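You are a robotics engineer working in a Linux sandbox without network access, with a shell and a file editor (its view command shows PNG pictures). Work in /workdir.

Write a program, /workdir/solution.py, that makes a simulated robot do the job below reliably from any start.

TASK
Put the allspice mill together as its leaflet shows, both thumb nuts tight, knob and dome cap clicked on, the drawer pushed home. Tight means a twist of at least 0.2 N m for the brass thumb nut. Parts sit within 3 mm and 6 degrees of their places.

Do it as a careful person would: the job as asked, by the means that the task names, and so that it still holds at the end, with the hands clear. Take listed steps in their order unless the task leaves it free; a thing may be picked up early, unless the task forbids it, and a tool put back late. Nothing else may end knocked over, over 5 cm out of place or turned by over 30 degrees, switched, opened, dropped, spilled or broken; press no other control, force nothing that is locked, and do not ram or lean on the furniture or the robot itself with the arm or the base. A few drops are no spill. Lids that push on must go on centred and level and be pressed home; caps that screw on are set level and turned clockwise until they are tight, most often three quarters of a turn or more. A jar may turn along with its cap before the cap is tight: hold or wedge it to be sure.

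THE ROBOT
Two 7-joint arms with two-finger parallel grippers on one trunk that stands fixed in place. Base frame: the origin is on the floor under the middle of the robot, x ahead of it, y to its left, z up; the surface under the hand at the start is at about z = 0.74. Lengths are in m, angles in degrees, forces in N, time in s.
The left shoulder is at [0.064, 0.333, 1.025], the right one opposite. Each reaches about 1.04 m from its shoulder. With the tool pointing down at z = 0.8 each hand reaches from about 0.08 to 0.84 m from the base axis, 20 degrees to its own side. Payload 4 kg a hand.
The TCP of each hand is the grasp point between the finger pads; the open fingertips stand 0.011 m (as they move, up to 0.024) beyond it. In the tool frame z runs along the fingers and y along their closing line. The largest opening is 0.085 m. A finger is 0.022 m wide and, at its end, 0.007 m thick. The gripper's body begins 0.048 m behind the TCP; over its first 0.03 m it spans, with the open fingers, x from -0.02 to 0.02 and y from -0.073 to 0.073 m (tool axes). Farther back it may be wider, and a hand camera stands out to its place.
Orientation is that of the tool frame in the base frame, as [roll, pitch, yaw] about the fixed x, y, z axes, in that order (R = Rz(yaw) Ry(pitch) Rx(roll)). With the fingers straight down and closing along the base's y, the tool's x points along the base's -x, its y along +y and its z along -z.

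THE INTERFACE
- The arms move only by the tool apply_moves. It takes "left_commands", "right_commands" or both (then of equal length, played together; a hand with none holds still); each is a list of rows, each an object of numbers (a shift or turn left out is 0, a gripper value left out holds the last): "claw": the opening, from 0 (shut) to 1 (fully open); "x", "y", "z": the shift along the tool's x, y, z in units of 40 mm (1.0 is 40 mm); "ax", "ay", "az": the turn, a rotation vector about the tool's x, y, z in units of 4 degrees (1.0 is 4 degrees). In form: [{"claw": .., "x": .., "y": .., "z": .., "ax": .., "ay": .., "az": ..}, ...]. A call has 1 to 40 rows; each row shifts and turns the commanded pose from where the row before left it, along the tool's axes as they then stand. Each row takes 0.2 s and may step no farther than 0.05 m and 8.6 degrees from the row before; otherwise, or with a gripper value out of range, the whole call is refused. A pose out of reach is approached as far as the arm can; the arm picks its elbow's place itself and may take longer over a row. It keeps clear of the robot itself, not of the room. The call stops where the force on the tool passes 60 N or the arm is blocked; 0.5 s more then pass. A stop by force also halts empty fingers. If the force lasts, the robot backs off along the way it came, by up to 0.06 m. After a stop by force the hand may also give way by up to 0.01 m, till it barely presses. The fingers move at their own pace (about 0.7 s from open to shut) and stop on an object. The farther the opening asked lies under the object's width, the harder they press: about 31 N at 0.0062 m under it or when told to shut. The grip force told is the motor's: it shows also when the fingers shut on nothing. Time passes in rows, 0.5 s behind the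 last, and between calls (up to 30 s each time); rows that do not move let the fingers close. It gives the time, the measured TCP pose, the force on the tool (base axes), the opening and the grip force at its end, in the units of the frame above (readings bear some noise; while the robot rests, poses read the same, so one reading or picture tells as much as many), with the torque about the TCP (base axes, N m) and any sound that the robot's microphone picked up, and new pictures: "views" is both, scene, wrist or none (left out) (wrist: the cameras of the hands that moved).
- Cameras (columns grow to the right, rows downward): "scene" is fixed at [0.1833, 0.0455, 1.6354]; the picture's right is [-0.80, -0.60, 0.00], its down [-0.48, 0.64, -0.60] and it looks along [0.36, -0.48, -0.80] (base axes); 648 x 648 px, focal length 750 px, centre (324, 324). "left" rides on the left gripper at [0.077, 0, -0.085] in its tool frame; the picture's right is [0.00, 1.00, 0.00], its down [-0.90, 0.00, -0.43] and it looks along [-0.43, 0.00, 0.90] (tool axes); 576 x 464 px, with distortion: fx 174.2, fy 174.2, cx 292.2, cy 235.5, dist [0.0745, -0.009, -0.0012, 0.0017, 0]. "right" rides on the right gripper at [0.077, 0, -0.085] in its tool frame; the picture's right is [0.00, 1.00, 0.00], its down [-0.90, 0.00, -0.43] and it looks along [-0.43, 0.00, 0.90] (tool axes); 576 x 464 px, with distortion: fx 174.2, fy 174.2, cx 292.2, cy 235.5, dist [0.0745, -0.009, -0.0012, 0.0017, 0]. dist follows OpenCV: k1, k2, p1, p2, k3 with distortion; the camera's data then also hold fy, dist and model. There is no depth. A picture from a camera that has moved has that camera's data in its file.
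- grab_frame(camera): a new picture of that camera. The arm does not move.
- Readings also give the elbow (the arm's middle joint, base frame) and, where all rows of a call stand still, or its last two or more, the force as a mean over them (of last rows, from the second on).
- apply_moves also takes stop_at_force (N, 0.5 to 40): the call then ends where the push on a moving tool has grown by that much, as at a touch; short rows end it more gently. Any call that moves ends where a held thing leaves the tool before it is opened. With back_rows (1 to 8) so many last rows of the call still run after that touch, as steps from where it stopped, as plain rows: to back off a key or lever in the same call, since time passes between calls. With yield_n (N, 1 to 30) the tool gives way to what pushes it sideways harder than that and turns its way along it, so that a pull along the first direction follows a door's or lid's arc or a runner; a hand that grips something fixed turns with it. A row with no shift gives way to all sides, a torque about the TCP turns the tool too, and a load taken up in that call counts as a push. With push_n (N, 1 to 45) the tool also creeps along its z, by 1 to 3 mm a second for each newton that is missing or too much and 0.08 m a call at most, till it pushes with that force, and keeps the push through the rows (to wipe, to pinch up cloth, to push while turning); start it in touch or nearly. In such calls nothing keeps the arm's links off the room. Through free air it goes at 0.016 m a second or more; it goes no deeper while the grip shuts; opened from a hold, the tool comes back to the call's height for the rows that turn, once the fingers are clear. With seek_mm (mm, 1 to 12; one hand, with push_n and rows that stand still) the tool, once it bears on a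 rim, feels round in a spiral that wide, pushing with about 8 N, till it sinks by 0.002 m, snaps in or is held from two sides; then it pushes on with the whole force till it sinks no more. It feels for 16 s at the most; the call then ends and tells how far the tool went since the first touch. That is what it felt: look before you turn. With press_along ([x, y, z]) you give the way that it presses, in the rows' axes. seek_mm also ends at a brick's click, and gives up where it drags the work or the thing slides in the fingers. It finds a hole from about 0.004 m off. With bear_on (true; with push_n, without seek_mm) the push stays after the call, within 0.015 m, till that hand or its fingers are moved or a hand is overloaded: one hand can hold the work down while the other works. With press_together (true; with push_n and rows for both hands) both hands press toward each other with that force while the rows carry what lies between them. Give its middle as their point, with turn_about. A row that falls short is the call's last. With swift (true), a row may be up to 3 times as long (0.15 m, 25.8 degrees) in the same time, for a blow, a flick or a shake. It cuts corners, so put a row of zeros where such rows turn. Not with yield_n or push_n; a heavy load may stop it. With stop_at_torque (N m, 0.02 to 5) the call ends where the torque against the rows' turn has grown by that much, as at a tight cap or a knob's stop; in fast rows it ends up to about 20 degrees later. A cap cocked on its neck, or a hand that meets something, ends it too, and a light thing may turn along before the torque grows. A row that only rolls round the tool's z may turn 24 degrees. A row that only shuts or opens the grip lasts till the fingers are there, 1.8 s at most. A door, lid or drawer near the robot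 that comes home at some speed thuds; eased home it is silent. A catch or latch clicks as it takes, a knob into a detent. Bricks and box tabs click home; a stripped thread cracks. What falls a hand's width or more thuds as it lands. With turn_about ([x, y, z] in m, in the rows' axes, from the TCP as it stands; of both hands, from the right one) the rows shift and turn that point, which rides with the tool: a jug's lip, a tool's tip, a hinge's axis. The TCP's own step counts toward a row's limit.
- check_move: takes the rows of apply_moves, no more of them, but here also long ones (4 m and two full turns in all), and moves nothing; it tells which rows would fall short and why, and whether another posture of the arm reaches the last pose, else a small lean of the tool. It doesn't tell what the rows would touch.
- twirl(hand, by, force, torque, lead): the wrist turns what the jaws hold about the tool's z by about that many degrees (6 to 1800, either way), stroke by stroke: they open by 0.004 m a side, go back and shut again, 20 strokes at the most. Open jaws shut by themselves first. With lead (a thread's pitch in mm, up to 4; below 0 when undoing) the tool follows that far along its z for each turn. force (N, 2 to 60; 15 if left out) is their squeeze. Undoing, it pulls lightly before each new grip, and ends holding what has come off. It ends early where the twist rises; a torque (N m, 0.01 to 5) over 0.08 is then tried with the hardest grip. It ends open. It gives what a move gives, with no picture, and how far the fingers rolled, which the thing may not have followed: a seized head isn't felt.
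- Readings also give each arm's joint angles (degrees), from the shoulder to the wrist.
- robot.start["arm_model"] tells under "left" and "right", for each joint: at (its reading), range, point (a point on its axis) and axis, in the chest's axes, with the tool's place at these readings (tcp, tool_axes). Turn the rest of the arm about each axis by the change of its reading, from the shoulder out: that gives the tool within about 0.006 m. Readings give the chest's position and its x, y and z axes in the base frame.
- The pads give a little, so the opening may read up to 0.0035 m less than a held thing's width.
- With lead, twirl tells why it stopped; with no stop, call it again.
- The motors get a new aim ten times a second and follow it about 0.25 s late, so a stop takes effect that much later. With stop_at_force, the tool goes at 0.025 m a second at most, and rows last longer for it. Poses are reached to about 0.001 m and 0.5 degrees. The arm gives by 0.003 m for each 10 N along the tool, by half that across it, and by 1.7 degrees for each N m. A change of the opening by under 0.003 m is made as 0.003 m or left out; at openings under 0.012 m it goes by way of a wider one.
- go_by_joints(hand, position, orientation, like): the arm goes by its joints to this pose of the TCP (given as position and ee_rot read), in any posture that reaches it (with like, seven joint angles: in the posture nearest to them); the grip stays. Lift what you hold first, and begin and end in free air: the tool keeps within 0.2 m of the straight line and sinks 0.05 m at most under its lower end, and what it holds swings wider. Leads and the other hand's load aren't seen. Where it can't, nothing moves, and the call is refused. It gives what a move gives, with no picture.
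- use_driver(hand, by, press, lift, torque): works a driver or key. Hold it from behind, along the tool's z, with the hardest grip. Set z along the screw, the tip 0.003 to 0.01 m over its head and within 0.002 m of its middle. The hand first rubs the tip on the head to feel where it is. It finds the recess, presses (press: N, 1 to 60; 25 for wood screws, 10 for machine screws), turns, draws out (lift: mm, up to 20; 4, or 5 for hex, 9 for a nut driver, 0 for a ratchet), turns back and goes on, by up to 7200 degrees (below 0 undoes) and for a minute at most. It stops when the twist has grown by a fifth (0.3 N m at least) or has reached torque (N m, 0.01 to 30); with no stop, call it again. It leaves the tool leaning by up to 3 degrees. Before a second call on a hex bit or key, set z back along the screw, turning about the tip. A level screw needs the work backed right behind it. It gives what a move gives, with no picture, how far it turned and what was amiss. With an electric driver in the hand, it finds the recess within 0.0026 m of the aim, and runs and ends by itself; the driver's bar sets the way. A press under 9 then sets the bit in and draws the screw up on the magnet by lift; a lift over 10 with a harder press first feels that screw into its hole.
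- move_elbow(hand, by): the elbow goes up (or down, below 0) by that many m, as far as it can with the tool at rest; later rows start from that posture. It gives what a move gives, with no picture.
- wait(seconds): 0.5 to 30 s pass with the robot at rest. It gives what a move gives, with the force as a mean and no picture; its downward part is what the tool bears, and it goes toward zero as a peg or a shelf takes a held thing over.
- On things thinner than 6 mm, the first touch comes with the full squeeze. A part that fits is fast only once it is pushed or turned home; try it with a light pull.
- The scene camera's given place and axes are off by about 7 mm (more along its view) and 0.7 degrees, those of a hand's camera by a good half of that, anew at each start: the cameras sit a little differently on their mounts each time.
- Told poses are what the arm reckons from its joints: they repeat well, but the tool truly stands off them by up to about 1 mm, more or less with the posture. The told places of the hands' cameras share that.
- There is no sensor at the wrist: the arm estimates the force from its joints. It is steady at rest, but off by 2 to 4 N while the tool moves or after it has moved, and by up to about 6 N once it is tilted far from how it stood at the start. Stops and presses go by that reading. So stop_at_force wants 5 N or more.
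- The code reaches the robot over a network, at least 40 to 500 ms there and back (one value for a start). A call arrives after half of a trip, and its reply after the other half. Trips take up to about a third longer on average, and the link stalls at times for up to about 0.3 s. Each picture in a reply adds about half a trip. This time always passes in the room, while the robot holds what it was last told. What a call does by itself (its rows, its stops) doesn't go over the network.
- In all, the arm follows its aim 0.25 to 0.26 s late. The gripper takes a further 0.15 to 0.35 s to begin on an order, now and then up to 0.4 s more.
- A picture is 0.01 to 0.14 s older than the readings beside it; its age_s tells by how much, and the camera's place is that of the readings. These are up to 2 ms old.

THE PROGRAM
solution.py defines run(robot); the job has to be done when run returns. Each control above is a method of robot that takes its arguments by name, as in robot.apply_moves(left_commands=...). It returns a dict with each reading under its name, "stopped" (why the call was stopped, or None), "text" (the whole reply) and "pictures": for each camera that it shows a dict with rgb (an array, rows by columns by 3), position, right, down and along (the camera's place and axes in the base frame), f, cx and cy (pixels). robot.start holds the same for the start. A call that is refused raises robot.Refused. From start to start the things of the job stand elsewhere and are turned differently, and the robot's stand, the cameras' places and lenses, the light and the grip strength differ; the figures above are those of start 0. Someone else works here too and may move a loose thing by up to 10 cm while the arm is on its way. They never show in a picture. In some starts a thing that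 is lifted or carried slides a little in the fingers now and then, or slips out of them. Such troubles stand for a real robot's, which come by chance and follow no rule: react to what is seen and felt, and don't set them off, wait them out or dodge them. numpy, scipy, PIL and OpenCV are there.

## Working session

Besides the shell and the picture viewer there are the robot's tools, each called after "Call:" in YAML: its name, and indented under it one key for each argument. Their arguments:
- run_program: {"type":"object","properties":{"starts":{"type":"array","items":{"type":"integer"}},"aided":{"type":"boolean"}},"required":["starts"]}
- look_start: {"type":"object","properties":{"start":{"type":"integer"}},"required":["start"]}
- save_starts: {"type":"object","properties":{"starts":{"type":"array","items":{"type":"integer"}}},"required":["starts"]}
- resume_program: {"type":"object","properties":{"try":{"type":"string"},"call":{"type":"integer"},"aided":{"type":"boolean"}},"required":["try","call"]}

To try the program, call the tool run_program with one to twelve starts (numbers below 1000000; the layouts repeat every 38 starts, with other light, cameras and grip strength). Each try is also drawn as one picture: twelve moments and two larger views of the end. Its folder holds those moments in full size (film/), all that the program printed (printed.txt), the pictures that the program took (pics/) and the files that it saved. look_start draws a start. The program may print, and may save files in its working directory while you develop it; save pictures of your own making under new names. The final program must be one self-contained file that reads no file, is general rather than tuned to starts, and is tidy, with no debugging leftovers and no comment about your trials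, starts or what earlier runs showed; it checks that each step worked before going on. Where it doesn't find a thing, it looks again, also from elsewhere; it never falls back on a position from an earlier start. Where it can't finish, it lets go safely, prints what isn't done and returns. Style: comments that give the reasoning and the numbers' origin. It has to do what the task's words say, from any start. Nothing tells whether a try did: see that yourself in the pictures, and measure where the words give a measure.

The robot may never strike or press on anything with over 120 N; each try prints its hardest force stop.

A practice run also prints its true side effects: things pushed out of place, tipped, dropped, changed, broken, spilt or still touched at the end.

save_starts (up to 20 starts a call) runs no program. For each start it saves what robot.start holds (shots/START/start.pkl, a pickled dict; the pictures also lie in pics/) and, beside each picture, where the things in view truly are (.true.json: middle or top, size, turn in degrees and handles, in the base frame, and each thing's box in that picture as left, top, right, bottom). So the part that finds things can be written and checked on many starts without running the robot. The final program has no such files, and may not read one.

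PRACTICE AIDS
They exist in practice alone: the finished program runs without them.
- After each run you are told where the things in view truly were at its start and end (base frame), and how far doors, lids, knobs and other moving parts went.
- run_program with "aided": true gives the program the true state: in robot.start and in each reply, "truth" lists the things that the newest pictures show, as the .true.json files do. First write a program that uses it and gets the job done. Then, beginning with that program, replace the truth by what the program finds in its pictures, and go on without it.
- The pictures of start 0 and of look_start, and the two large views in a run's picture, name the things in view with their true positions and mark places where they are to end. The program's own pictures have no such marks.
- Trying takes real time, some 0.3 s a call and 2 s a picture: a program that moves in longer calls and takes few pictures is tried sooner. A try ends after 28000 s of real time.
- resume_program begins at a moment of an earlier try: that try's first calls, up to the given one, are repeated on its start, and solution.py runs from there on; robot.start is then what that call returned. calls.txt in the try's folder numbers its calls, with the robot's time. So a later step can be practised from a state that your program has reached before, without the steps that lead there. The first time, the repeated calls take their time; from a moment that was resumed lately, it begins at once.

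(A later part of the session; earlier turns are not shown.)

```bash
cd /workdir; cat src/g_recognise.py src/h_grips.py
```

```text
# ---------------------------------------------------------------------------
# Telling the parts apart
# ---------------------------------------------------------------------------

TABLE = 740.0  # its stated height; the box's pictures give it more closely

# foot: above the table, where the part is laid out; levels: heights of its clearest edges; period: the turn after
# which it looks the same (0 if round); least: the merit under which a match is taken for something else (lower for
# parts with thin or faint edges); tints: as `tint` gives them, for brass also with the light mirrored in it.
Look = collections.namedtuple('Look', 'foot levels period least tints')
LOOKS = dict(
    box=Look(0, (67.5,), 180, 0.42, [(-0.70, 0.14, 0.05)]),
    burr=Look(0, (20,), 0, 0.38, [(-0.57, -0.01, 0.03)]),
    spindle=Look(5, (11,), 0, 0.24, [(-0.31, -0.01, 0.07)]),
    hopper=Look(0, (46,), 0, 0.42, [(-0.96, 0.38, -0.30)]),
    bridge=Look(23, (7.7,), 180, 0.55, [(-0.64, -0.17, 0.28)]),
    nut=Look(0, (13.7,), 0, 0.53, [(-0.17, 0.10, -0.58), (0.1, 0.0, -0.3), (0.3, -0.15, 0.05)]),
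    bush=Look(0, (20,), 0, 0.43, [(-0.26, 0.12, -0.53), (0.0, 0.0, -0.3)]),
    ring=Look(0, (13.7,), 0, 0.45, [(-0.81, 0.66, 0.10)]),
    crank=Look(0, (4.5, 13.7), 360, 0.34, [(-0.05, -0.09, 0.18)]),
    cap=Look(0, (13.7,), 0, 0.52, [(-1.07, -0.05, 0.13)]),
    knob=Look(0, (20,), 0, 0.55, [(-0.75, 0.16, 0.01)]),
    drawer=Look(0, (39,), 180, 0.40, [(-0.75, 0.15, -0.14)]),
)
TINT_SPREAD = np.array([0.2, 0.06, 0.12])
BORED = 'nut', 'bush', 'ring', 'crank'  # they show a dark hole from above


def hole_mark(views, name, T):
    """How much darker the middle of a part's top is than the rest; a hole gives 0.5 or more."""
    shape = SHAPES[name]
    r, z = (7, 13.7) if name == 'crank' else (0.72 * shape.radius, shape.height + 0.1)
    return contrast(views, shape, T, [(r, 0, z), (-r, 0, z), (0, r, z), (0, -r, z)], [(0, 0, z)])


def off_tint(name, outlines, T):
    """A cost, 0.4 at most, for how far a thing's colour lies from the part's."""
    return min(0.03 * np.mean(((tint(outlines, T) - LOOKS[name].tints) / TINT_SPREAD) ** 2, axis=1).min(), 0.4)


def recognise(views, name, T, reach=3.0, hidden_by=()):
    """Fit a part near T. Gives how surely it is that part, from its edges, colour and marks, and its pose."""
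    shape, look = SHAPES[name], LOOKS[name]
    outlines = best_outlines(views, shape, T, hidden_by)
    T, merit = fit_upright(outlines, T, reach, 4 if look.period else 0)
    if not merit:
        return 0.0, T
    merit -= off_tint(name, outlines, T)
    seen_in = [o.view for o in outlines]
    if name in (*BORED, 'cap', 'knob') and (hole := hole_mark(seen_in, name, T)) is not None:
        merit -= np.clip(0.45 - hole if name in BORED else hole - 0.3, 0, 0.3)
    if name == 'drawer':  # its brass knob is yellower than what lies to either side of it
        knob = contrast(seen_in, shape, T, [(x, -45, 31.5) for x in (-3, 0, 3)], [(x, -45, 31) for x in around(20)], 1)
        merit -= np.clip(0.3 - (knob or 0), 0, 0.3)
    return merit, T


def opening_mark(views, T):
    """How much darker the middle of the box's -y wall is than its sides: over 0.1 at the opening, about 0 at the back."""
    walls, middle = ([(x, -57.8, z) for x in xs for z in (18, 26)] for xs in ((-48, -38, 38, 48), (-12, 0, 12)))
    mark = contrast(views, SHAPES['box'], T, walls, middle)
    return 0.08 if mark is None else mark


def lug_turn(views, T):
    """The burr's pose, turned to its two small lugs: they are less yellow than the table on either side of them."""
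    a, marks = np.radians(np.arange(360)), np.zeros(360)
    tops = np.array([np.c_[r * np.cos(a), r * np.sin(a), 6.2 + 0 * a] for r in (21.5, 22.8)])
    for outline in best_outlines(views, SHAPES['burr'], T, count=6):
        view = outline.view
        uv = view.project(apply(T, tops))
        yellow = (np.log(sample(view.rgb.astype(np.float32), uv) + 25) @ CHANNELS[1]).mean(axis=0)
        yellow = ndimage.uniform_filter1d(yellow, 9, mode='wrap')
        hidden = Shape(cylinder(20.7, 0, 20.5)).hides(tops[0], apply(inv(T), view.camera[:3, 3]))
        hidden = ndimage.maximum_filter1d(hidden | (sample(view.free, uv, cv2.INTER_NEAREST)[0] == 0), 29, mode='wrap')
        left, right = (np.roll(yellow, side) - yellow for side in around(14))  # a lug is 16 degrees wide
        marks += (np.minimum(left, right) + np.abs(left - right) / 4) * ~hidden / outline.scale ** 2
    return T @ flat(yaw=wrap(np.argmax(ndimage.gaussian_filter1d(marks[:180] + marks[180:], 2, mode='wrap')), 180))


def sightings(plan, name, table):
    """Places in the plan where the part may be, with their merits, the likeliest first."""
    look, found = LOOKS[name], []
    count = 3 if name in ('box', 'hopper', 'bridge', 'drawer') else 10  # little else looks like the large parts
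    for _, T in plan.candidates(SHAPES[name], table + look.foot, look.levels, look.period, count):
        found.append(recognise(plan.views, name, T))
        if name == 'drawer':  # its rim looks the same from either end
            found.append(recognise(plan.views, name, T @ flat(0, 20.5, 0, 180), 6))
    return sorted((f for f in found if f[0] >= look.least), key=lambda f: -f[0])


# Turns from upright into the poses in which a part can come to rest. The second is a quarter turn from upright.
RESTS = {name: [(0, 0, 0), (0, -90, 0), (0, 180, 0)] for name in ROUND} | dict(
    spindle=[(0, 0, 0), (0, -95, 0)],  # on its cone's rim and its tip
    hopper=[(0, 0, 0), (0, -90, 0)],  # these three are alike from above and below
    ring=[(0, 0, 0), (0, -90, 0)],
    bridge=[(0, 0, 0)],
    crank=[(0, 0, 0), (0, -90, 0), (0, 184, 0), (90, 0, 0), (-90, 0, 0)],
    drawer=[(0, 0, 0), (-90, 0, 0), (0, 180, 0), (0, 90, 0), (0, -90, 0)])
LONG = 'spindle', 'bridge', 'crank'  # they may lie with one end on something


def resting(name, place, floor):
    """Frames at the middle of a part that rests on a floor, 30 degrees apart, with the part's pose and if it can turn."""
    shape = SHAPES[name]
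    for turn in RESTS[name]:
        T = pose(turn=turn) @ pose(-shape.middle)
        height = floor - apply(T, shape.points)[:, 2].min()
        turns = name not in ROUND or abs(T[2, 2]) < 0.5
        for yaw in range(0, 360 if turns else 1, 30):
            yield flat(*place, height, yaw), flat(*place, height, yaw) @ T, turns


def locate(views, name, place, floors, reach):
    """Fit a part near a place, in any pose in which it can rest on one of the floors. Gives its merit and pose."""
    shape, found = SHAPES[name], []
    leans = name in LONG and len(floors) > 1
    soft = {id(view): view.but(field=cv2.GaussianBlur(view.field, None, 0.8), free=view.free) for view in views}
    for floor in floors:
        for frame, T, turns in resting(name, place, floor):
            outlines = [o for o in best_outlines(list(soft.values()), shape, T, count=3) if len(o.points) >= 8]
            if outlines:
                score, x = scan(outlines, T, frame, (reach, reach, 4 * leans, 0, 15 * leans, 15 * turns), 2.0)
                found.append((score, displaced(T, frame, x), displaced(frame, frame, x), turns))
    best = 0.0, flat(*place, floors[0])
    for _, T, frame, turns in sorted(found, key=lambda f: -f[0])[:8]:
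        outlines = best_outlines(views, shape, T, count=3)
        spread = (3, 3, 0.5 + 3 * leans, 0, (2 + 4 * leans) * turns, 10 * turns)
        T, merit = fit(outlines, T, spread, (2, 2, 2 * leans, 0, 0, 2 * turns), frame)
        best = max(best, (merit - merit * off_tint(name, outlines, T) if merit else 0, T), key=lambda b: b[0])
    return best


def new_edges(view, earlier, table, known):
    """The view with only those edges that neither an earlier picture from its place nor the known parts explain."""
    ground = np.insert(grid((200, 50), (200, 50)) + view.camera[:2, 3], 2, table, axis=1)
    warp = cv2.findHomography(earlier.project(ground), view.project(ground))[0]
    old = cv2.warpPerspective(norm(earlier.field), warp, view.free.shape[::-1])
    for shape, T in known:
        for u, v in Outline(view, shape, T).draw(T)[0]:
            cv2.circle(old, (round(u), round(v)), 1, 1.0, -1)
    return view.but(field=view.field * (np.clip(1 - 1.5 * cv2.dilate(old, None), 0, 1) * view.free)[..., None])


def new_things(views, z, radius):
    """The places at which most of the views' edges fall together on the plane z, within this radius."""
    plan = Plan([view.but(rgb=norm(view.field) ** 2) for view in views])
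    edges, total = 0, 0.01
    for strength, weight in plan.layers(z):
        edges, total = edges + strength * weight, total + weight
    edges = cv2.GaussianBlur(edges / total, None, 0.7 * radius / CELL)
    j, i = np.nonzero((edges == ndimage.maximum_filter(edges, int(radius) + 1)) & (edges > 0.1 * edges.max()))
    return [plan.origin + CELL * np.array([i[k], j[k]]) for k in np.argsort(-edges[j, i])[:5]]


def stereo_points(a, b, table, known):
    """Points above the table, from two views that were taken side by side at the same height.

    Laid on the table's plane, the two pictures differ only by a shift along the line between the cameras,
    and the shift grows with a point's height."""
    eye, other = a.camera[:3, 3], b.camera[:3, 3]
    frame = flat(eye[0], eye[1], table, np.degrees(np.arctan2(*(other - eye)[1::-1])))
    xs, ys = np.meshgrid(np.arange(-560, 480, CELL), np.arange(-480, 480, CELL))
    ground = apply(frame, np.dstack([xs, ys, 0 * xs]))
    pictures, free = [], []
    for view in (a, b):
        uv = view.project(ground)
        pictures.append(np.uint8(np.log(sample(view.rgb, uv) + 25.0) * 100 - 320))
        mask = view.free.copy()
        for points in known:  # with 4 pixels around them
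            hull = cv2.convexHull(view.project(points).astype(np.int32))
            cv2.polylines(cv2.fillConvexPoly(mask, hull, 0), [hull], True, 0, 9)
        free.append(sample(mask, uv, cv2.INTER_NEAREST) * (apply(inv(view.camera), ground)[..., 2] > 100))
    # 92 cells of shift are a height of about 220 mm.
    matcher = cv2.StereoSGBM_create(-4, 96, 5, P1=300, P2=2400, disp12MaxDiff=1, preFilterCap=31,
                                    uniquenessRatio=15, speckleWindowSize=60, speckleRange=2)
    shift = matcher.compute(*pictures) / 16
    sharp = np.abs(cv2.Scharr(pictures[0], cv2.CV_32F, 1, 0, scale=1 / 32)).max(axis=2) > 4  # more than wood grain
    j, i = np.nonzero((shift > 1) & sharp & (free[0] > 0))
    both = free[1][j, (i - shift[j, i]).astype(int)] > 0
    ground, shift = ground[j[both], i[both]], shift[j[both], i[both]] * CELL
    return ground + (shift / (shift + norm(other - eye)))[:, None] * (eye - ground)


def relief(views, table, known=()):
    """The tops of all that stands on the table, one point for each 5 mm square; `known` are things to leave out."""
    clouds = [stereo_points(a, b, table, known) for a, b in zip(views, views[1:]) if 60 < apart(a.camera, b.camera) < 130]
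    low, high = np.array([*BENCH, (table + 8, table + 240)]).T + [(50, -50, 0), (50, 150, 0)]
    votes = np.zeros(np.int32((high - low) / 5) + 1, np.uint8)
    for points in clouds:
        votes[tuple(np.int32((points[((points > low) & (points < high)).all(axis=1)] - low) / 5).T)] += 1
    # A mismatch is a small patch, or is seen in one pair only: keep the larger ones in which several pairs agree.
    patches, count = ndimage.label(votes, np.ones((3, 3, 3)))
    size, agreed = (np.bincount(patches[votes > n], minlength=count + 1) for n in (0, 1))
    real = (size >= 40) & (agreed >= 3)
    tops = (real[patches] * (np.arange(votes.shape[2]) + 1)).max(axis=2)
    i, j = np.nonzero(tops)
    return low + 5 * np.c_[i + 0.5, j + 0.5, tops[i, j] - 0.5]


# ---------------------------------------------------------------------------
# Choosing how to hold a part
# ---------------------------------------------------------------------------

# width: between the pads; tip: the fingertips' height above the part's foot; floor: the least height of their
# corners, to clear what the part is set into; closing: the tool's yaw on the part (None: any); at: where on it.
Grip = collections.namedtuple('Grip', 'width tip floor closing at tilts',
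                              defaults=(1.5, None, (0, 0), (0, -10, 10, -20, 20, -30, 30, -40)))
GRIPS = dict(
    box=Grip(48, 66.5, tilts=(0,)),  # by its collar, which is so low that the fingertips must rest on the top
    burr=Grip(40, 9, 8.5, 0),  # between the lugs, above the collar
    spindle=Grip(8, 70),
    hopper=Grip(56.5, 40),  # so high that the palm stays clear of the spindle's top
    bridge=Grip(24, 1.5, 1.5, 0),
    nut=Grip(26, 3),
    bush=Grip(19, 9.5, 9.5),
    ring=Grip(34, 2),
    crank=Grip(20, 2, 1.5, 0),  # by its hub
    cap=Grip(17.5, 4),
    knob=Grip(25, 9),
    drawer=Grip(51.6, 20, 1.5, 90, (0, -4)),  # by its sides, near its centre of weight
)
OTHER_GRIPS = dict(crank=[Grip(20, 6.5, 6.5, 90)])  # with one finger above its arm
GAP = 6.5  # between each open finger and the part
HOVER = 55  # above a grip: the open fingers then clear the tallest loose part, and the camera sees it from near
WRIST = (Block((40, 100), around(20), (-115, -76)),  # the camera, the housing above it, a plug and the wrist itself
         Block((30, 80), around(46), (-175, -125)), Block((-53, 0), around(20), (-135, -85)),
         Lathe(*[(45, z) for z in range(-340, -69, 30)]))


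class Part:
    def __init__(self, name, T):
        self.name, self.shape, self.grip = name, SHAPES[name], GRIPS[name]
        self.T = self.home = T  # where it is, and where it can be put back
        self.lost = False
        self.misses = []  # tool poses in which it couldn't be gripped
        self.turned = 0.0  # how far the fingers have screwed it on
        self.rims = np.vstack([s.edges(np.array([1e4, 0, 1e4]), 4.0)[:, :3] for s in self.shape.solids] + [self.shape.points])

    @property
    def points(self):
        return apply(self.T, self.rims)

    @property
    def rest(self):
        """Which of its resting poses it is in; 0 is upright."""
        ups = [pose(turn=turn)[2, :3] for turn in RESTS[self.name]]
        up = (norm(self.T[2, :2]), 0, self.T[2, 2]) if self.name in ROUND else self.T[2, :3]
        return int(np.argmax(np.dot(ups, up)))

    def miss_cost(self, tool):
        return 3 * sum(apart(tool, miss) < 15 and norm(turn_of(inv(miss) @ tool)) < 25 for miss in self.misses)


def grip_pose(grip, yaw, tilt):
    """The tool's pose in the frame of a part that it holds."""
    # A tilted finger touches the part near its lower corner, which must stay above the floor.
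    touch = (5 * np.sign(tilt), 0, fingertip(grip.width))
    height = max(grip.tip, grip.floor + 6 * abs(np.sin(np.radians(tilt))))
    return tool_pose((*grip.at, height), yaw, tilt) @ pose(np.negative(touch))


@functools.cache
def hand_points(width):
    return np.vstack([s.corners() for s in (*gripper_blocks(width), *WRIST)]
                     + [s.edges(None, 25)[:, :3] for s in (gripper_blocks(width)[0], *WRIST[:3])])


def crowding(T, width, points, lifts=(0, 20, 45, 80)):
    """A cost for how near the hand comes to these points when it is lowered to T; under 1 is comfortable."""
    points = points[norm(points[:, :2] - T[:2, 3] + 150 * T[:2, 2]) < 130 + 200 * norm(T[:2, 2])]
    if not len(points):
        return 0.0
    local = apply(inv(T), np.vstack([points - lift * UP for lift in lifts]))
    gaps = np.array([solid.distance(local).min() for solid in (*gripper_blocks(width), *WRIST)])
    return float(np.sum(np.clip(1 - gaps / 12, 0, None) ** 2 / 4 + np.clip(-gaps, 0, None)))


# Where a fallen part is pinched: on the middle of its widest band; the spindle on its shaft, the crank on its hub.
PINCHES = dict(burr=(0, 0, 12), spindle=(0, 0, 68), hopper=(0, 0, 23), nut=(0, 0, 9), bush=(0, 0, 13.5), ring=(0, 0, 7),
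               cap=(0, 0, 7), knob=(0, 0, 17), crank=(0, 0, 6.8), drawer=(0, 10, 19.5))
STEEPEST = -55, 35  # tilts at which the plug behind the gripper and the camera still clear the table


def fallen_grips(part):
    """Ways to grip a fallen part: the opening, the tool's yaw, and the tilt that turns the part a quarter toward upright.

    The pads close level and square to the side that is to come up."""
    upright, quarter = (pose(turn=turn)[2, :3] for turn in RESTS[part.name][:2])
    side = upright if part.rest == 1 else quarter
    width = dict(crank=13.6, drawer=39)[part.name] if part.rest > 2 else GRIPS[part.name].width
    for spin in range(0, 360, 30) if part.name in ROUND and part.rest == 2 else [0]:
        x, y, z = (part.T @ flat(yaw=spin))[:3, :3] @ side
        heading, lean = np.degrees(np.arctan2(y, x)), np.degrees(np.arccos(z))
        yield width, heading, lean
        yield width, heading + 180, -lean


def pinch_pose(part, width, yaw, tilt, then):
    """The tool's pose on a fallen part: as deep as the fingertips' corners allow, at this tilt and at the one to come."""
    middle = tool_pose(apply(part.T, PINCHES[part.name]), yaw, tilt)
    offsets = grid((8, 2), (4, 1)) + (0, 5)  # of the fingertip from the pinch: along the tool's x and z
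    corners = []
    for angle in (tilt, then):
        lowest = apply(tool_pose((0, 0, 0), yaw, angle) @ inv(middle), part.points)[:, 2].min()
        sin, cos = np.sin(np.radians(angle)), np.cos(np.radians(angle))
        corners.append(-lowest - offsets @ (sin, cos) - 9.5 * abs(sin))  # half a finger's width, less its rounding
    cost = 5 * np.maximum(0.5 - corners[0], 0) + np.maximum(-corners[1], 0) / 2 + np.abs(offsets[:, 0]) / 10 - offsets[:, 1] / 4
    x, z = offsets[cost.argmin()]
    return middle @ pose((x, 0, z - fingertip(width)))
```

```bash
cd /workdir; cat src/i_bench.py src/j_handling.py
```

```text
# ---------------------------------------------------------------------------
# What stands where, and moving about above it
# ---------------------------------------------------------------------------

LOOKOUT = 250  # above the table: the camera sees half of the bench, and the fingers clear the mill and the signs


class Bench:
    def __init__(self, hand):
        self.hand = hand
        self.table, self.stand, self.clutter = TABLE, None, np.zeros((0, 3))
        self.box, self.placed, self.loose = None, [], []
        self.held, self.hold = None, None  # the part in the hand, and its pose in the tool's frame
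        self.surveys, self.first_views, self.laid_out = 0, None, None

    @property
    def parts(self):
        return [p for p in (self.box, *self.placed, *self.loose) if p]

    def obstacles(self, *without):
        return np.vstack([self.clutter] + [p.points for p in self.parts if p not in without])

    def headroom(self, poses):
        """How high the hand, with what it holds, is above whatever lies within 20 mm of it, at each of the poses."""
        def squares(points):
            return tuple(np.clip(np.int32((points[:, :2] + (500, 1400)) / 5), 0, 399).T)

        points, tops = self.obstacles(self.held), np.full((400, 400), self.table + 10)  # stereo misses lower things
        np.maximum.at(tops, squares(points), points[:, 2])
        tops = ndimage.maximum_filter(tops, 9)
        own = np.vstack([hand_points(0), hand_points(OPEN)] if self.held is None else
                        [hand_points(self.held.grip.width), apply(self.hold, self.held.rims)])
        return np.array([np.min(points[:, 2] - tops[squares(points)]) for points in (apply(T, own) for T in poses)])

    def travel(self, goal, width=None, look=True):
        """Go up, across above all that is in the way, and down to the goal. A part is carried low and at half pace."""
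        hand = self.hand
        pace, margin = (25, 15) if self.held else (45, 30)
        if apart(hand.T, goal) < 12 and abs(hand.yaw_at(goal) - hand.yaw) < 10:
            corners = [goal]
        else:
            way = hand.way_to(goal, pace)
            heights = np.array([T[2, 3] for T in way])
            if self.held:
                heights[1:-1] = heights.min()
            for _ in range(3):  # a pose that is raised may have to come nearer, and so pass over other things
                way = [hand.within_reach(moved(T, (z - T[2, 3]) * UP)) for T, z in zip(way, heights)]
                needed = np.maximum(heights, ndimage.maximum_filter1d(heights + margin - self.headroom(way), 3))
                heights = np.minimum(np.maximum.accumulate(needed), np.maximum.accumulate(needed[::-1])[::-1])
            way = [moved(T, (z - T[2, 3]) * UP) for T, z in zip(way, heights)]
            corners = [way[0], *way, way[-1], goal]
        arrived = hand.through(corners, pace, width=width, look=look)
        self.check_hold()
        if not arrived:
            raise Trouble(f'the arm stopped on its way ({hand.stopped})')

    def check_hold(self):
        """The pads give by up to 3.5 mm; a narrower opening means that the part is gone."""
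        if self.held and (self.hand.width < self.held.grip.width - 5 or 'left the tool' in str(self.hand.stopped)):
            part, self.held = self.held, None
            part.T, part.lost = self.hand.T @ self.hold, True
            raise Trouble(f'the {part.name} slipped out of the fingers')

    def look_from(self, T):
        """A picture from about this pose: from higher or nearer, if things or the arm's reach ask for it."""
        for _ in range(3):
            T = self.hand.within_reach(moved(T, max(15 - self.headroom([T])[0], 0) * UP))
        self.travel(T, None if self.held else OPEN)
        return self.hand.view()

    def look_round(self, place, back):
        """Three pictures from a place, with the camera to three sides of it."""
        middle = self.hand.middle_yaw(pose(place))
        turns = (-100, 0, 100) if self.hand.yaw < middle else (100, 0, -100)
        return [self.look_from(tool_pose(place, middle + turn) @ flat(back)) for turn in turns]

    def sweep(self, yaw=90):
        """Pictures of the whole bench, about 90 mm apart: along a near line, and back along an arc at full reach."""
        height, stops = TABLE + LOOKOUT, []
        for y in np.linspace(-90, -720, 8):
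            stops.append(tool_pose((420, y, height), yaw))
        for bearing in np.linspace(-30, 26, 8):
            stops.append(tool_pose(apply(flat(*self.hand.shoulder[:2], height, bearing), (655, 0, 0)), yaw + bearing))
        return [self.look_from(T) for T in stops]

    def survey(self):
        """Find the box, the loose parts and whatever else stands about.

        Every other time the camera is on the hand's other side, so that it sees what was hidden before."""
        views = self.sweep(270 if self.surveys % 2 else 90)
        self.surveys += 1
        self.first_views = self.first_views or list(views)
        if not self.box:
            self.use_mount(mount_of(finger_sight(views)[1]), views)
        self.clutter = relief(views, self.table)
        if self.placed:
            self.find_mill(views)
        else:
            self.find_box(views)
        plan, self.loose = Plan(views), [part for part in self.loose if not part.lost]
        found = [(merit, name, T) for name in LOOKS if self.lacks(name) for merit, T in sightings(plan, name, self.table)]
        known = len(self.loose)
        for _, name, T in sorted(found, key=lambda f: -f[0]):  # where two parts claim a thing, the surer one gets it
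            if self.lacks(name) and self.is_free(T):
                self.loose.append(Part(name, lug_turn(views, T) if name == 'burr' else T))
        self.clutter = relief(views, self.table, [p.points for p in self.parts])
        self.find_stand()
        if self.laid_out is None:
            self.laid_out = cv2.convexHull(np.float32([p.T[:2, 3] for p in self.parts]))
        else:  # from afar, a part that has fallen on its head looks upright
            for part in self.loose[known:]:
                part.lost = not self.examine(part, part.T)

    def find_stand(self):
        """Stereo misses much of the stand, so the two parts on it have to tell where it is."""
        bridge, spindle = (next((p for p in self.loose if p.name == name), None) for name in ('bridge', 'spindle'))
        if self.stand is None and bridge and spindle:
            self.stand = max(bridge.T, bridge.T @ flat(yaw=180), key=lambda T: (inv(T) @ spindle.T)[1, 3])
            # The spindle's square is too small to be seen from afar, but is laid out square to the stand.
            spindle.T = spindle.home = flat(*spindle.T[:3, 3], yaw_of(self.stand))
        if self.stand is not None:
            board = np.insert(grid((78, 6), (50, 5)) + STAND.middle[:2], 2, STAND.spans[2][1], axis=1)
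            self.clutter = np.vstack([self.clutter, apply(self.stand, board)])

    def lacks(self, name):
        return sum(p.name == name for p in self.parts) < 1 + (name == 'nut')

    def find_box(self, views):
        """Find the bare box, and measure the camera's mount on it. Adds three near pictures to the views."""
        boxes = sightings(Plan(views), 'box', self.table)
        if not boxes:
            raise Trouble("the mill's box wasn't found")
        B = boxes[0][1]
        close = self.look_round(apply(B, (0, 0, 185)), 10)
        B = fit_upright(best_outlines(close, SHAPES['box'], B), B, 5, 2)[0]
        B = max(B, B @ flat(yaw=180), key=lambda T: opening_mark(views + close, T))
        mount, B = calibrate(views + close, close + [o.view for o in best_outlines(views, SHAPES['box'], B)], B)
        views += close
        self.use_mount(mount, views)
        self.table, self.box = B[2, 3], Part('box', B)

    def find_mill(self, views):
        """Find the box with the parts on it: where it was, unless it matches clearly better elsewhere."""
        def match(B, bonus=0.0):
            on_it = [(p.shape, B @ inv(self.box.T) @ p.T) for p in self.placed]
            B, merit = fit_upright(best_outlines(views, SHAPES['box'], B, on_it), B, 5, 4)
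            return merit + bonus, B

        others = [max(T, T @ flat(yaw=180), key=lambda B: opening_mark(views, B))
                  for _, T in Plan(views).candidates(SHAPES['box'], self.table, LOOKS['box'].levels, 180, 3)]
        self.shift_mill(max(match(self.box.T, 0.1), *map(match, others), key=lambda m: m[0])[1])

    def shift_mill(self, B):
        change = B @ inv(self.box.T)
        for part in (self.box, *self.placed):
            part.T = change @ part.T

    def use_mount(self, mount, views):
        self.hand.mount = mount
        for view in (*views, *self.first_views):
            view.mount = mount

    def is_free(self, T, *without):
        """Whether no known part takes up this place."""
        return all(p.shape.distance(apply(inv(p.T), T[:3, 3] + 3 * UP)) > 3 and apart(p.T, T) > 12
                   for p in self.parts if p not in without)

    def spot(self, part, view):
        """Measure a part's place in a near picture; tells whether it is still there."""
        merit, T = recognise([view], part.name, part.T, 9)
        if merit < LOOKS[part.name].least:
            return False
        T = recognise([view], part.name, T, 1)[1]
        part.T = part.home = lug_turn([view], T) if part.name == 'burr' else T
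        return True

    def floors(self, place, reach):
        """The heights on which something may lie that is within reach of a place: the table, the stand, the box."""
        floors = [self.table]
        for T, (x, y, z) in ((self.stand, STAND.spans), (self.box.T, SHAPES['box'].solids[2].spans)):
            if T is not None and Block(x, y, (-1e3, 1e3)).distance(apply(inv(T), (*place, 0))) < reach:
                floors.append(T[2, 3] + z[1])
        return floors

    def examine(self, part, T):
        """Look from three sides at a part that lies at about T, and find how it lies. Tells whether it is there."""
        place = apply(T, part.shape.middle)
        views = self.look_round(place + 90 * UP, 20)
        reach = 40 if part.name in LONG else 0
        merit, T = locate(views, part.name, place[:2], self.floors(place[:2], reach), 8)
        if merit < 0.3 or not self.is_free(T @ pose(part.shape.middle), part):
            return False
        if lean_of(T) < 4:
            T = flat(*T[:3, 3], yaw_of(part.home if part.name == 'spindle' else T))
        part.T = part.home = lug_turn(views, T) if part.name == 'burr' and lean_of(T) < 4 else T
        return True

    def search(self, part):
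        """Find a part that has fallen or been moved: among the things that weren't there at the first sweep."""
        known = [(p.shape, p.T) for p in self.parts if p is not part]
        views = [new_edges(view, first, self.table, known) for view, first in zip(self.sweep(), self.first_views)]
        size = max(part.shape.radius, part.shape.height / 2) * (0.6 if part.name in LONG else 1)
        found = [locate(views, part.name, place, self.floors(place, size + 20), 0.4 * size + 8)
                 for place in new_things(views, self.table + 12, size)]
        for merit, T in sorted(found, key=lambda f: -f[0])[:3]:
            if merit > 0.1 and self.examine(part, T):
                part.lost = False
                return
        raise Trouble(f"the {part.name} isn't to be found")

    def open_places(self, part, keep_off=np.zeros((0, 3))):
        """Places among the laid-out parts, well within reach, where a part can be set down: the openest and nearest first."""
        points = np.vstack([self.obstacles(part), keep_off])[:, :2]
        places = [p for p in part.T[:2, 3] + grid((600, 25), (600, 25))
                  if cv2.pointPolygonTest(self.laid_out, p.tolist(), True) > -40
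                  and self.hand.spare(tool_pose((*p, self.table + 100), 0)) > 40]
        return sorted(places, key=lambda p: norm(p - part.T[:2, 3]) / 20 - min(norm(points - p).min(), part.shape.radius + 60))


# ---------------------------------------------------------------------------
# Handling parts
# ---------------------------------------------------------------------------

class Handling(Bench):
    def choose_grip(self, part, goals, cost_at_goal):
        """The tool's pose on the part that suits best, both where the part lies and at one of the goals."""
        best, known = (np.inf, None), {}
        points = np.vstack([self.obstacles(part), part.points[part.rims[:, 2] > part.grip.tip + 40]])
        for extra, grip in enumerate((part.grip, *OTHER_GRIPS.get(part.name, ()))):
            yaws = range(0, 360, 15) if grip.closing is None else (grip.closing, grip.closing + 180)
            for tilt, yaw in itertools.product(grip.tilts, yaws):
                if (cost := extra + abs(tilt) / 10) > best[0]:
                    break
                G = grip_pose(grip, yaw, tilt)
                cost += self.pick_cost(part, part.T @ G, grip.width, points)
                keys = [(tilt, round(yaw_of(inv(goals[0]) @ goal) + yaw) % 360) for goal in goals]
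                known.update({key: cost_at_goal(goal @ G) for key, goal in zip(keys, goals) if key not in known})
                best = min(best, (cost + min(known[key] for key in keys), G), key=lambda b: b[0])
        return best[1]

    def pick_cost(self, part, tool, width, points):
        return self.hand.strain(tool, HOVER) + crowding(tool, width + 2 * GAP, points) + part.miss_cost(tool)

    def take(self, part, goals, cost_at_goal):
        """Look at the part from just above, until it is where it was thought to be; then grip it."""
        for _ in range(8):
            if part.lost:
                self.search(part)
            if part.rest and part.name == 'spindle':  # it can't stand on the table, so it stays in the tilted hand
                return self.take_fallen(part, [goals[0][:3, 3]], cost_at_goal)
            if part.rest:
                self.turn_over(part)
                continue
            G, thought = self.choose_grip(part, goals, cost_at_goal), part.T
            self.travel(moved(part.T @ G, HOVER * UP), part.grip.width + 2 * GAP)
            part.lost = not self.spot(part, self.hand.view())
            if not part.lost and apart(thought, part.T) < 5 and abs(yaw_of(inv(thought) @ part.T)) < 10:
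                return self.grasp(part, G)
        raise Trouble(f"the {part.name} couldn't be made out")

    def grasp(self, part, G):
        """From above the part, go down to the pose G on it and grip it."""
        hand, width, goal = self.hand, part.grip.width, part.T @ G
        if self.lower(moved(goal, 15 * UP)):
            self.lower(goal)
        if norm((hand.T - goal)[:3, 3]) < 2.5:
            hand.grip(width - 10)  # 6 mm under the width gives the full squeeze
            if -4.5 < hand.width - width < (9 if part.rest else 2):  # a fallen burr may be caught by its lugs
                # The pads centre the part and square it up; along them it stays as it stood.
                off = inv(hand.T) @ goal
                keeps_turn = part.name in ROUND and not part.rest
                self.held = part
                self.hold = self.first_hold = pose(off[:3, 3] * (1, 0, 1), turn_of(off) * (0, 1, keeps_turn)) @ inv(G)
                return
        part.misses.append(goal)
        self.let_go(width)
        part.lost = part.rest > 0 and not self.examine(part, part.T)
        raise Trouble(f"the {part.name} wasn't gripped")

    def plan_turn(self, part, places, cost_at_goal, turning=True):
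        """The best way to grip a fallen part and set it down at one of the places, turned a quarter toward upright.

        Gives the cost, the opening and the tool's two poses."""
        hand, points, plans = self.hand, np.vstack([self.obstacles(part), part.points]), []
        in_place = turning and part.name == 'spindle'  # high above the table, where the hand may lie flat

        def tilt_cost(tool, width):
            body = hand_points(width)[hand_points(width)[:, 2] < -20]
            return (tool_angles(tool)[1] / 55) ** 4 + max(self.table + 10 - apply(tool, body)[:, 2].min(), 0) / 2

        for (width, yaw, turn), tilt in itertools.product(fallen_grips(part), range(STEEPEST[0], STEEPEST[1] + 1, 5)):
            wanted = tilt + turn * turning
            then = np.clip(wanted, *((-85, 50) if in_place else STEEPEST))
            if abs(then - wanted) <= (0 if in_place else 12):  # from so small a lean a part settles by itself
                tool = pinch_pose(part, width, yaw, tilt, then)
                cost = abs(then - wanted) / 12 + tilt_cost(tool, width) + self.pick_cost(part, tool, width, points)
                plans.append((cost, width, tool, then))
        best = np.inf, None, None, None
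        for cost, width, tool, then in sorted(plans, key=lambda plan: plan[0])[:8]:
            hold = inv(tool) @ part.T
            for (rank, place), twist in itertools.product(enumerate(places), range(-90, 91, 30) if turning else [0]):
                if cost + rank / 10 < best[0]:
                    goal = tool_pose((0, 0, 0), hand.middle_yaw(pose(place)) + twist, then)
                    foot = (goal @ hold)[:3, 3] if in_place else (
                        *apply(goal @ hold, part.shape.middle)[:2], apply(goal @ hold, part.rims)[:, 2].min())
                    goal = moved(goal, np.subtract(place, foot))
                    total = cost + rank / 10 + abs(twist) / 200 + tilt_cost(goal, width) / (1 + 3 * in_place) + cost_at_goal(goal)
                    best = min(best, (total, width, tool, goal), key=lambda b: b[0])
        return best

    def take_fallen(self, part, places, cost_at_goal):
        """Grip a fallen part so that it can be turned; where it lies awkwardly, lay it in the open first."""
        for _ in range(2):
            cost, width, tool, goal = self.plan_turn(part, places, cost_at_goal)
            if cost < 5 or self.plan_turn(part, *self.open_floor(part), turning=False)[0] > cost - 2:
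                break
            self.grip_fallen(part, *self.plan_turn(part, *self.open_floor(part), turning=False)[1:])
            self.lay_down()
        else:
            cost, width, tool, goal = self.plan_turn(part, places, cost_at_goal)
        self.grip_fallen(part, width, tool, goal)

    def open_floor(self, part):
        """A few open places on the table, well apart, and the cost of a tool pose there."""
        places, points = [], self.obstacles(part)
        for place in self.open_places(part):
            if len(places) < 6 and all(norm(place - other[:2]) > 60 for other in places):
                places.append(np.r_[place, self.table])
        return places, lambda tool: self.hand.strain(tool, HOVER) + crowding(tool, part.grip.width + 2 * GAP, points)

    def grip_fallen(self, part, width, tool, goal):
        part.grip = part.grip._replace(width=width)
        self.travel(moved(tool, HOVER * UP), width + 2 * GAP, look=False)
        self.grasp(part, inv(part.T) @ tool)
        part.home = goal @ self.hold

    def lay_down(self):
        """Lower the held part at its home until it touches the table, let it settle, and see how it lies."""
        part, tool = self.held, self.held.home @ inv(self.hold)
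        self.travel(moved(tool, 25 * UP), look=False)
        self.lower(moved(tool, -3 * UP))
        part.T = self.hand.T @ self.hold
        self.let_go(part.grip.width)
        part.grip = GRIPS[part.name]
        if not self.examine(part, part.T):
            part.lost = True
            raise Trouble(f'the {part.name} rolled away')

    def turn_over(self, part):
        self.take_fallen(part, *self.open_floor(part))
        self.lay_down()

    def lower(self, goal, force=6, way=-UP):
        """Line up with the goal, then go to it gently along `way`. Tells whether nothing was met.

        The estimated force drifts, so a stop only counts if the hand gets no farther on a second try."""
        hand = self.hand
        for attempt in range(4):
            left = (goal - hand.T)[:3, 3] @ way
            start = moved(goal, -max(left - 1, 0) * way) if attempt == 0 else hand.T
            poses = between(hand.T, start, 4) + between(start, moved(start, ((goal - start)[:3, 3] @ way) * way), 4)
            arrived = hand.follow(poses, stop_at_force=force)
            self.check_hold()
            if arrived:
                return True
            if hand.stopped == 'out of reach':
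                raise Trouble("the arm doesn't reach")
            if not 1.5 < (goal - hand.T)[:3, 3] @ way < left - 1.5:
                break
        return False

    def sink(self, seat, rims, slack, seek=3, way=-UP):
        """Bring the held part to within `slack` of the seat, feeling for the hole wherever it bears on a rim."""
        hand, goal = self.hand, seat @ inv(self.hold)

        def left():
            return (goal - hand.T)[:3, 3] @ way

        hand.go(moved(goal, -min(rims[0] + 12, left()) * way))
        # Halts just before each rim show how far the arm has strayed, which the next leg takes out.
        for before_seat in (*np.add(rims, 3), -1.5):
            if before_seat < left() - 1 and not self.lower(moved(goal, -before_seat * way), way=way):
                break
        for _ in range(3):
            if (before := left()) <= slack:
                break
            hand.stay(3, push_n=9, seek_mm=seek, press_along=(way @ hand.T[:3, :3]).tolist())
            self.check_hold()
            if left() > before - 1:
                break
        return left() <= slack

    def rise(self, by, **options):
        top = moved(self.hand.T, by * UP)
        return self.hand.through(between(self.hand.T, top, 30), **options)

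    def let_go(self, width, rise=HOVER):
        self.held = None
        self.hand.grip(width + 2 * GAP)
        self.rise(rise, look=True)

    def fit_hold(self, views):
        """The held part's pose as it was gripped, its best pose if it slid, and how much better that one matches.

        Between flat pads it can only slide along them and turn about the line of the squeeze."""
        part, pads = self.held, flat(z=fingertip(self.held.grip.width) - 5)
        fingers = [(Shape(*gripper_blocks(part.grip.width)), flat())]

        def outlines(T):
            return [Outline(view.but(tool=flat(), field=view.field), part.shape, T, fingers, held=True) for view in views]

        kept, match = fit(outlines(self.first_hold), self.first_hold, (0.5, 0.2, 0.15, 0.2, 0.5, 0), frame=pads)
        lower = moved(self.first_hold, -4 * self.hand.T[2, :3])  # it slides down rather than up
        slid = fit(outlines(lower), lower, (1, 0.2, 5, 0.2, 5, 0), (3, 0, 7, 0, 12, 0), pads)[0]
        slid, other = fit(outlines(slid), slid, (1, 0.2, 3, 0.2, 3, 0), frame=pads)
        return kept, slid, other - match

    def measure_hold(self, view):
        """See how the part sits in the hand. What lies behind it can mimic a slide, so a slide has to show twice."""
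        hand = self.hand
        kept, slid, gain = self.fit_hold([view])
        if gain > 0.05:
            here = hand.T
            self.travel(moved(here, (-30, 0, 25)))
            kept, slid, gain = self.fit_hold([view, hand.view()])
            self.travel(here, look=False)
        self.hold = slid if gain > 0.07 else kept

    def put_back(self):
        """Set the held part down where it was taken from."""
        part = self.held
        turns = (0,) if LOOKS[part.name].period or part.name in ('burr', 'spindle') else range(0, 360, 30)
        home = min((part.home @ flat(yaw=yaw) for yaw in turns), key=lambda T: self.hand.strain(T @ inv(self.hold)))
        self.travel(moved(home @ inv(self.hold), HOVER * UP))
        self.measure_hold(self.hand.view())
        self.sink(home, (7,), 3)
        part.T = home
        self.let_go(part.grip.width)
```

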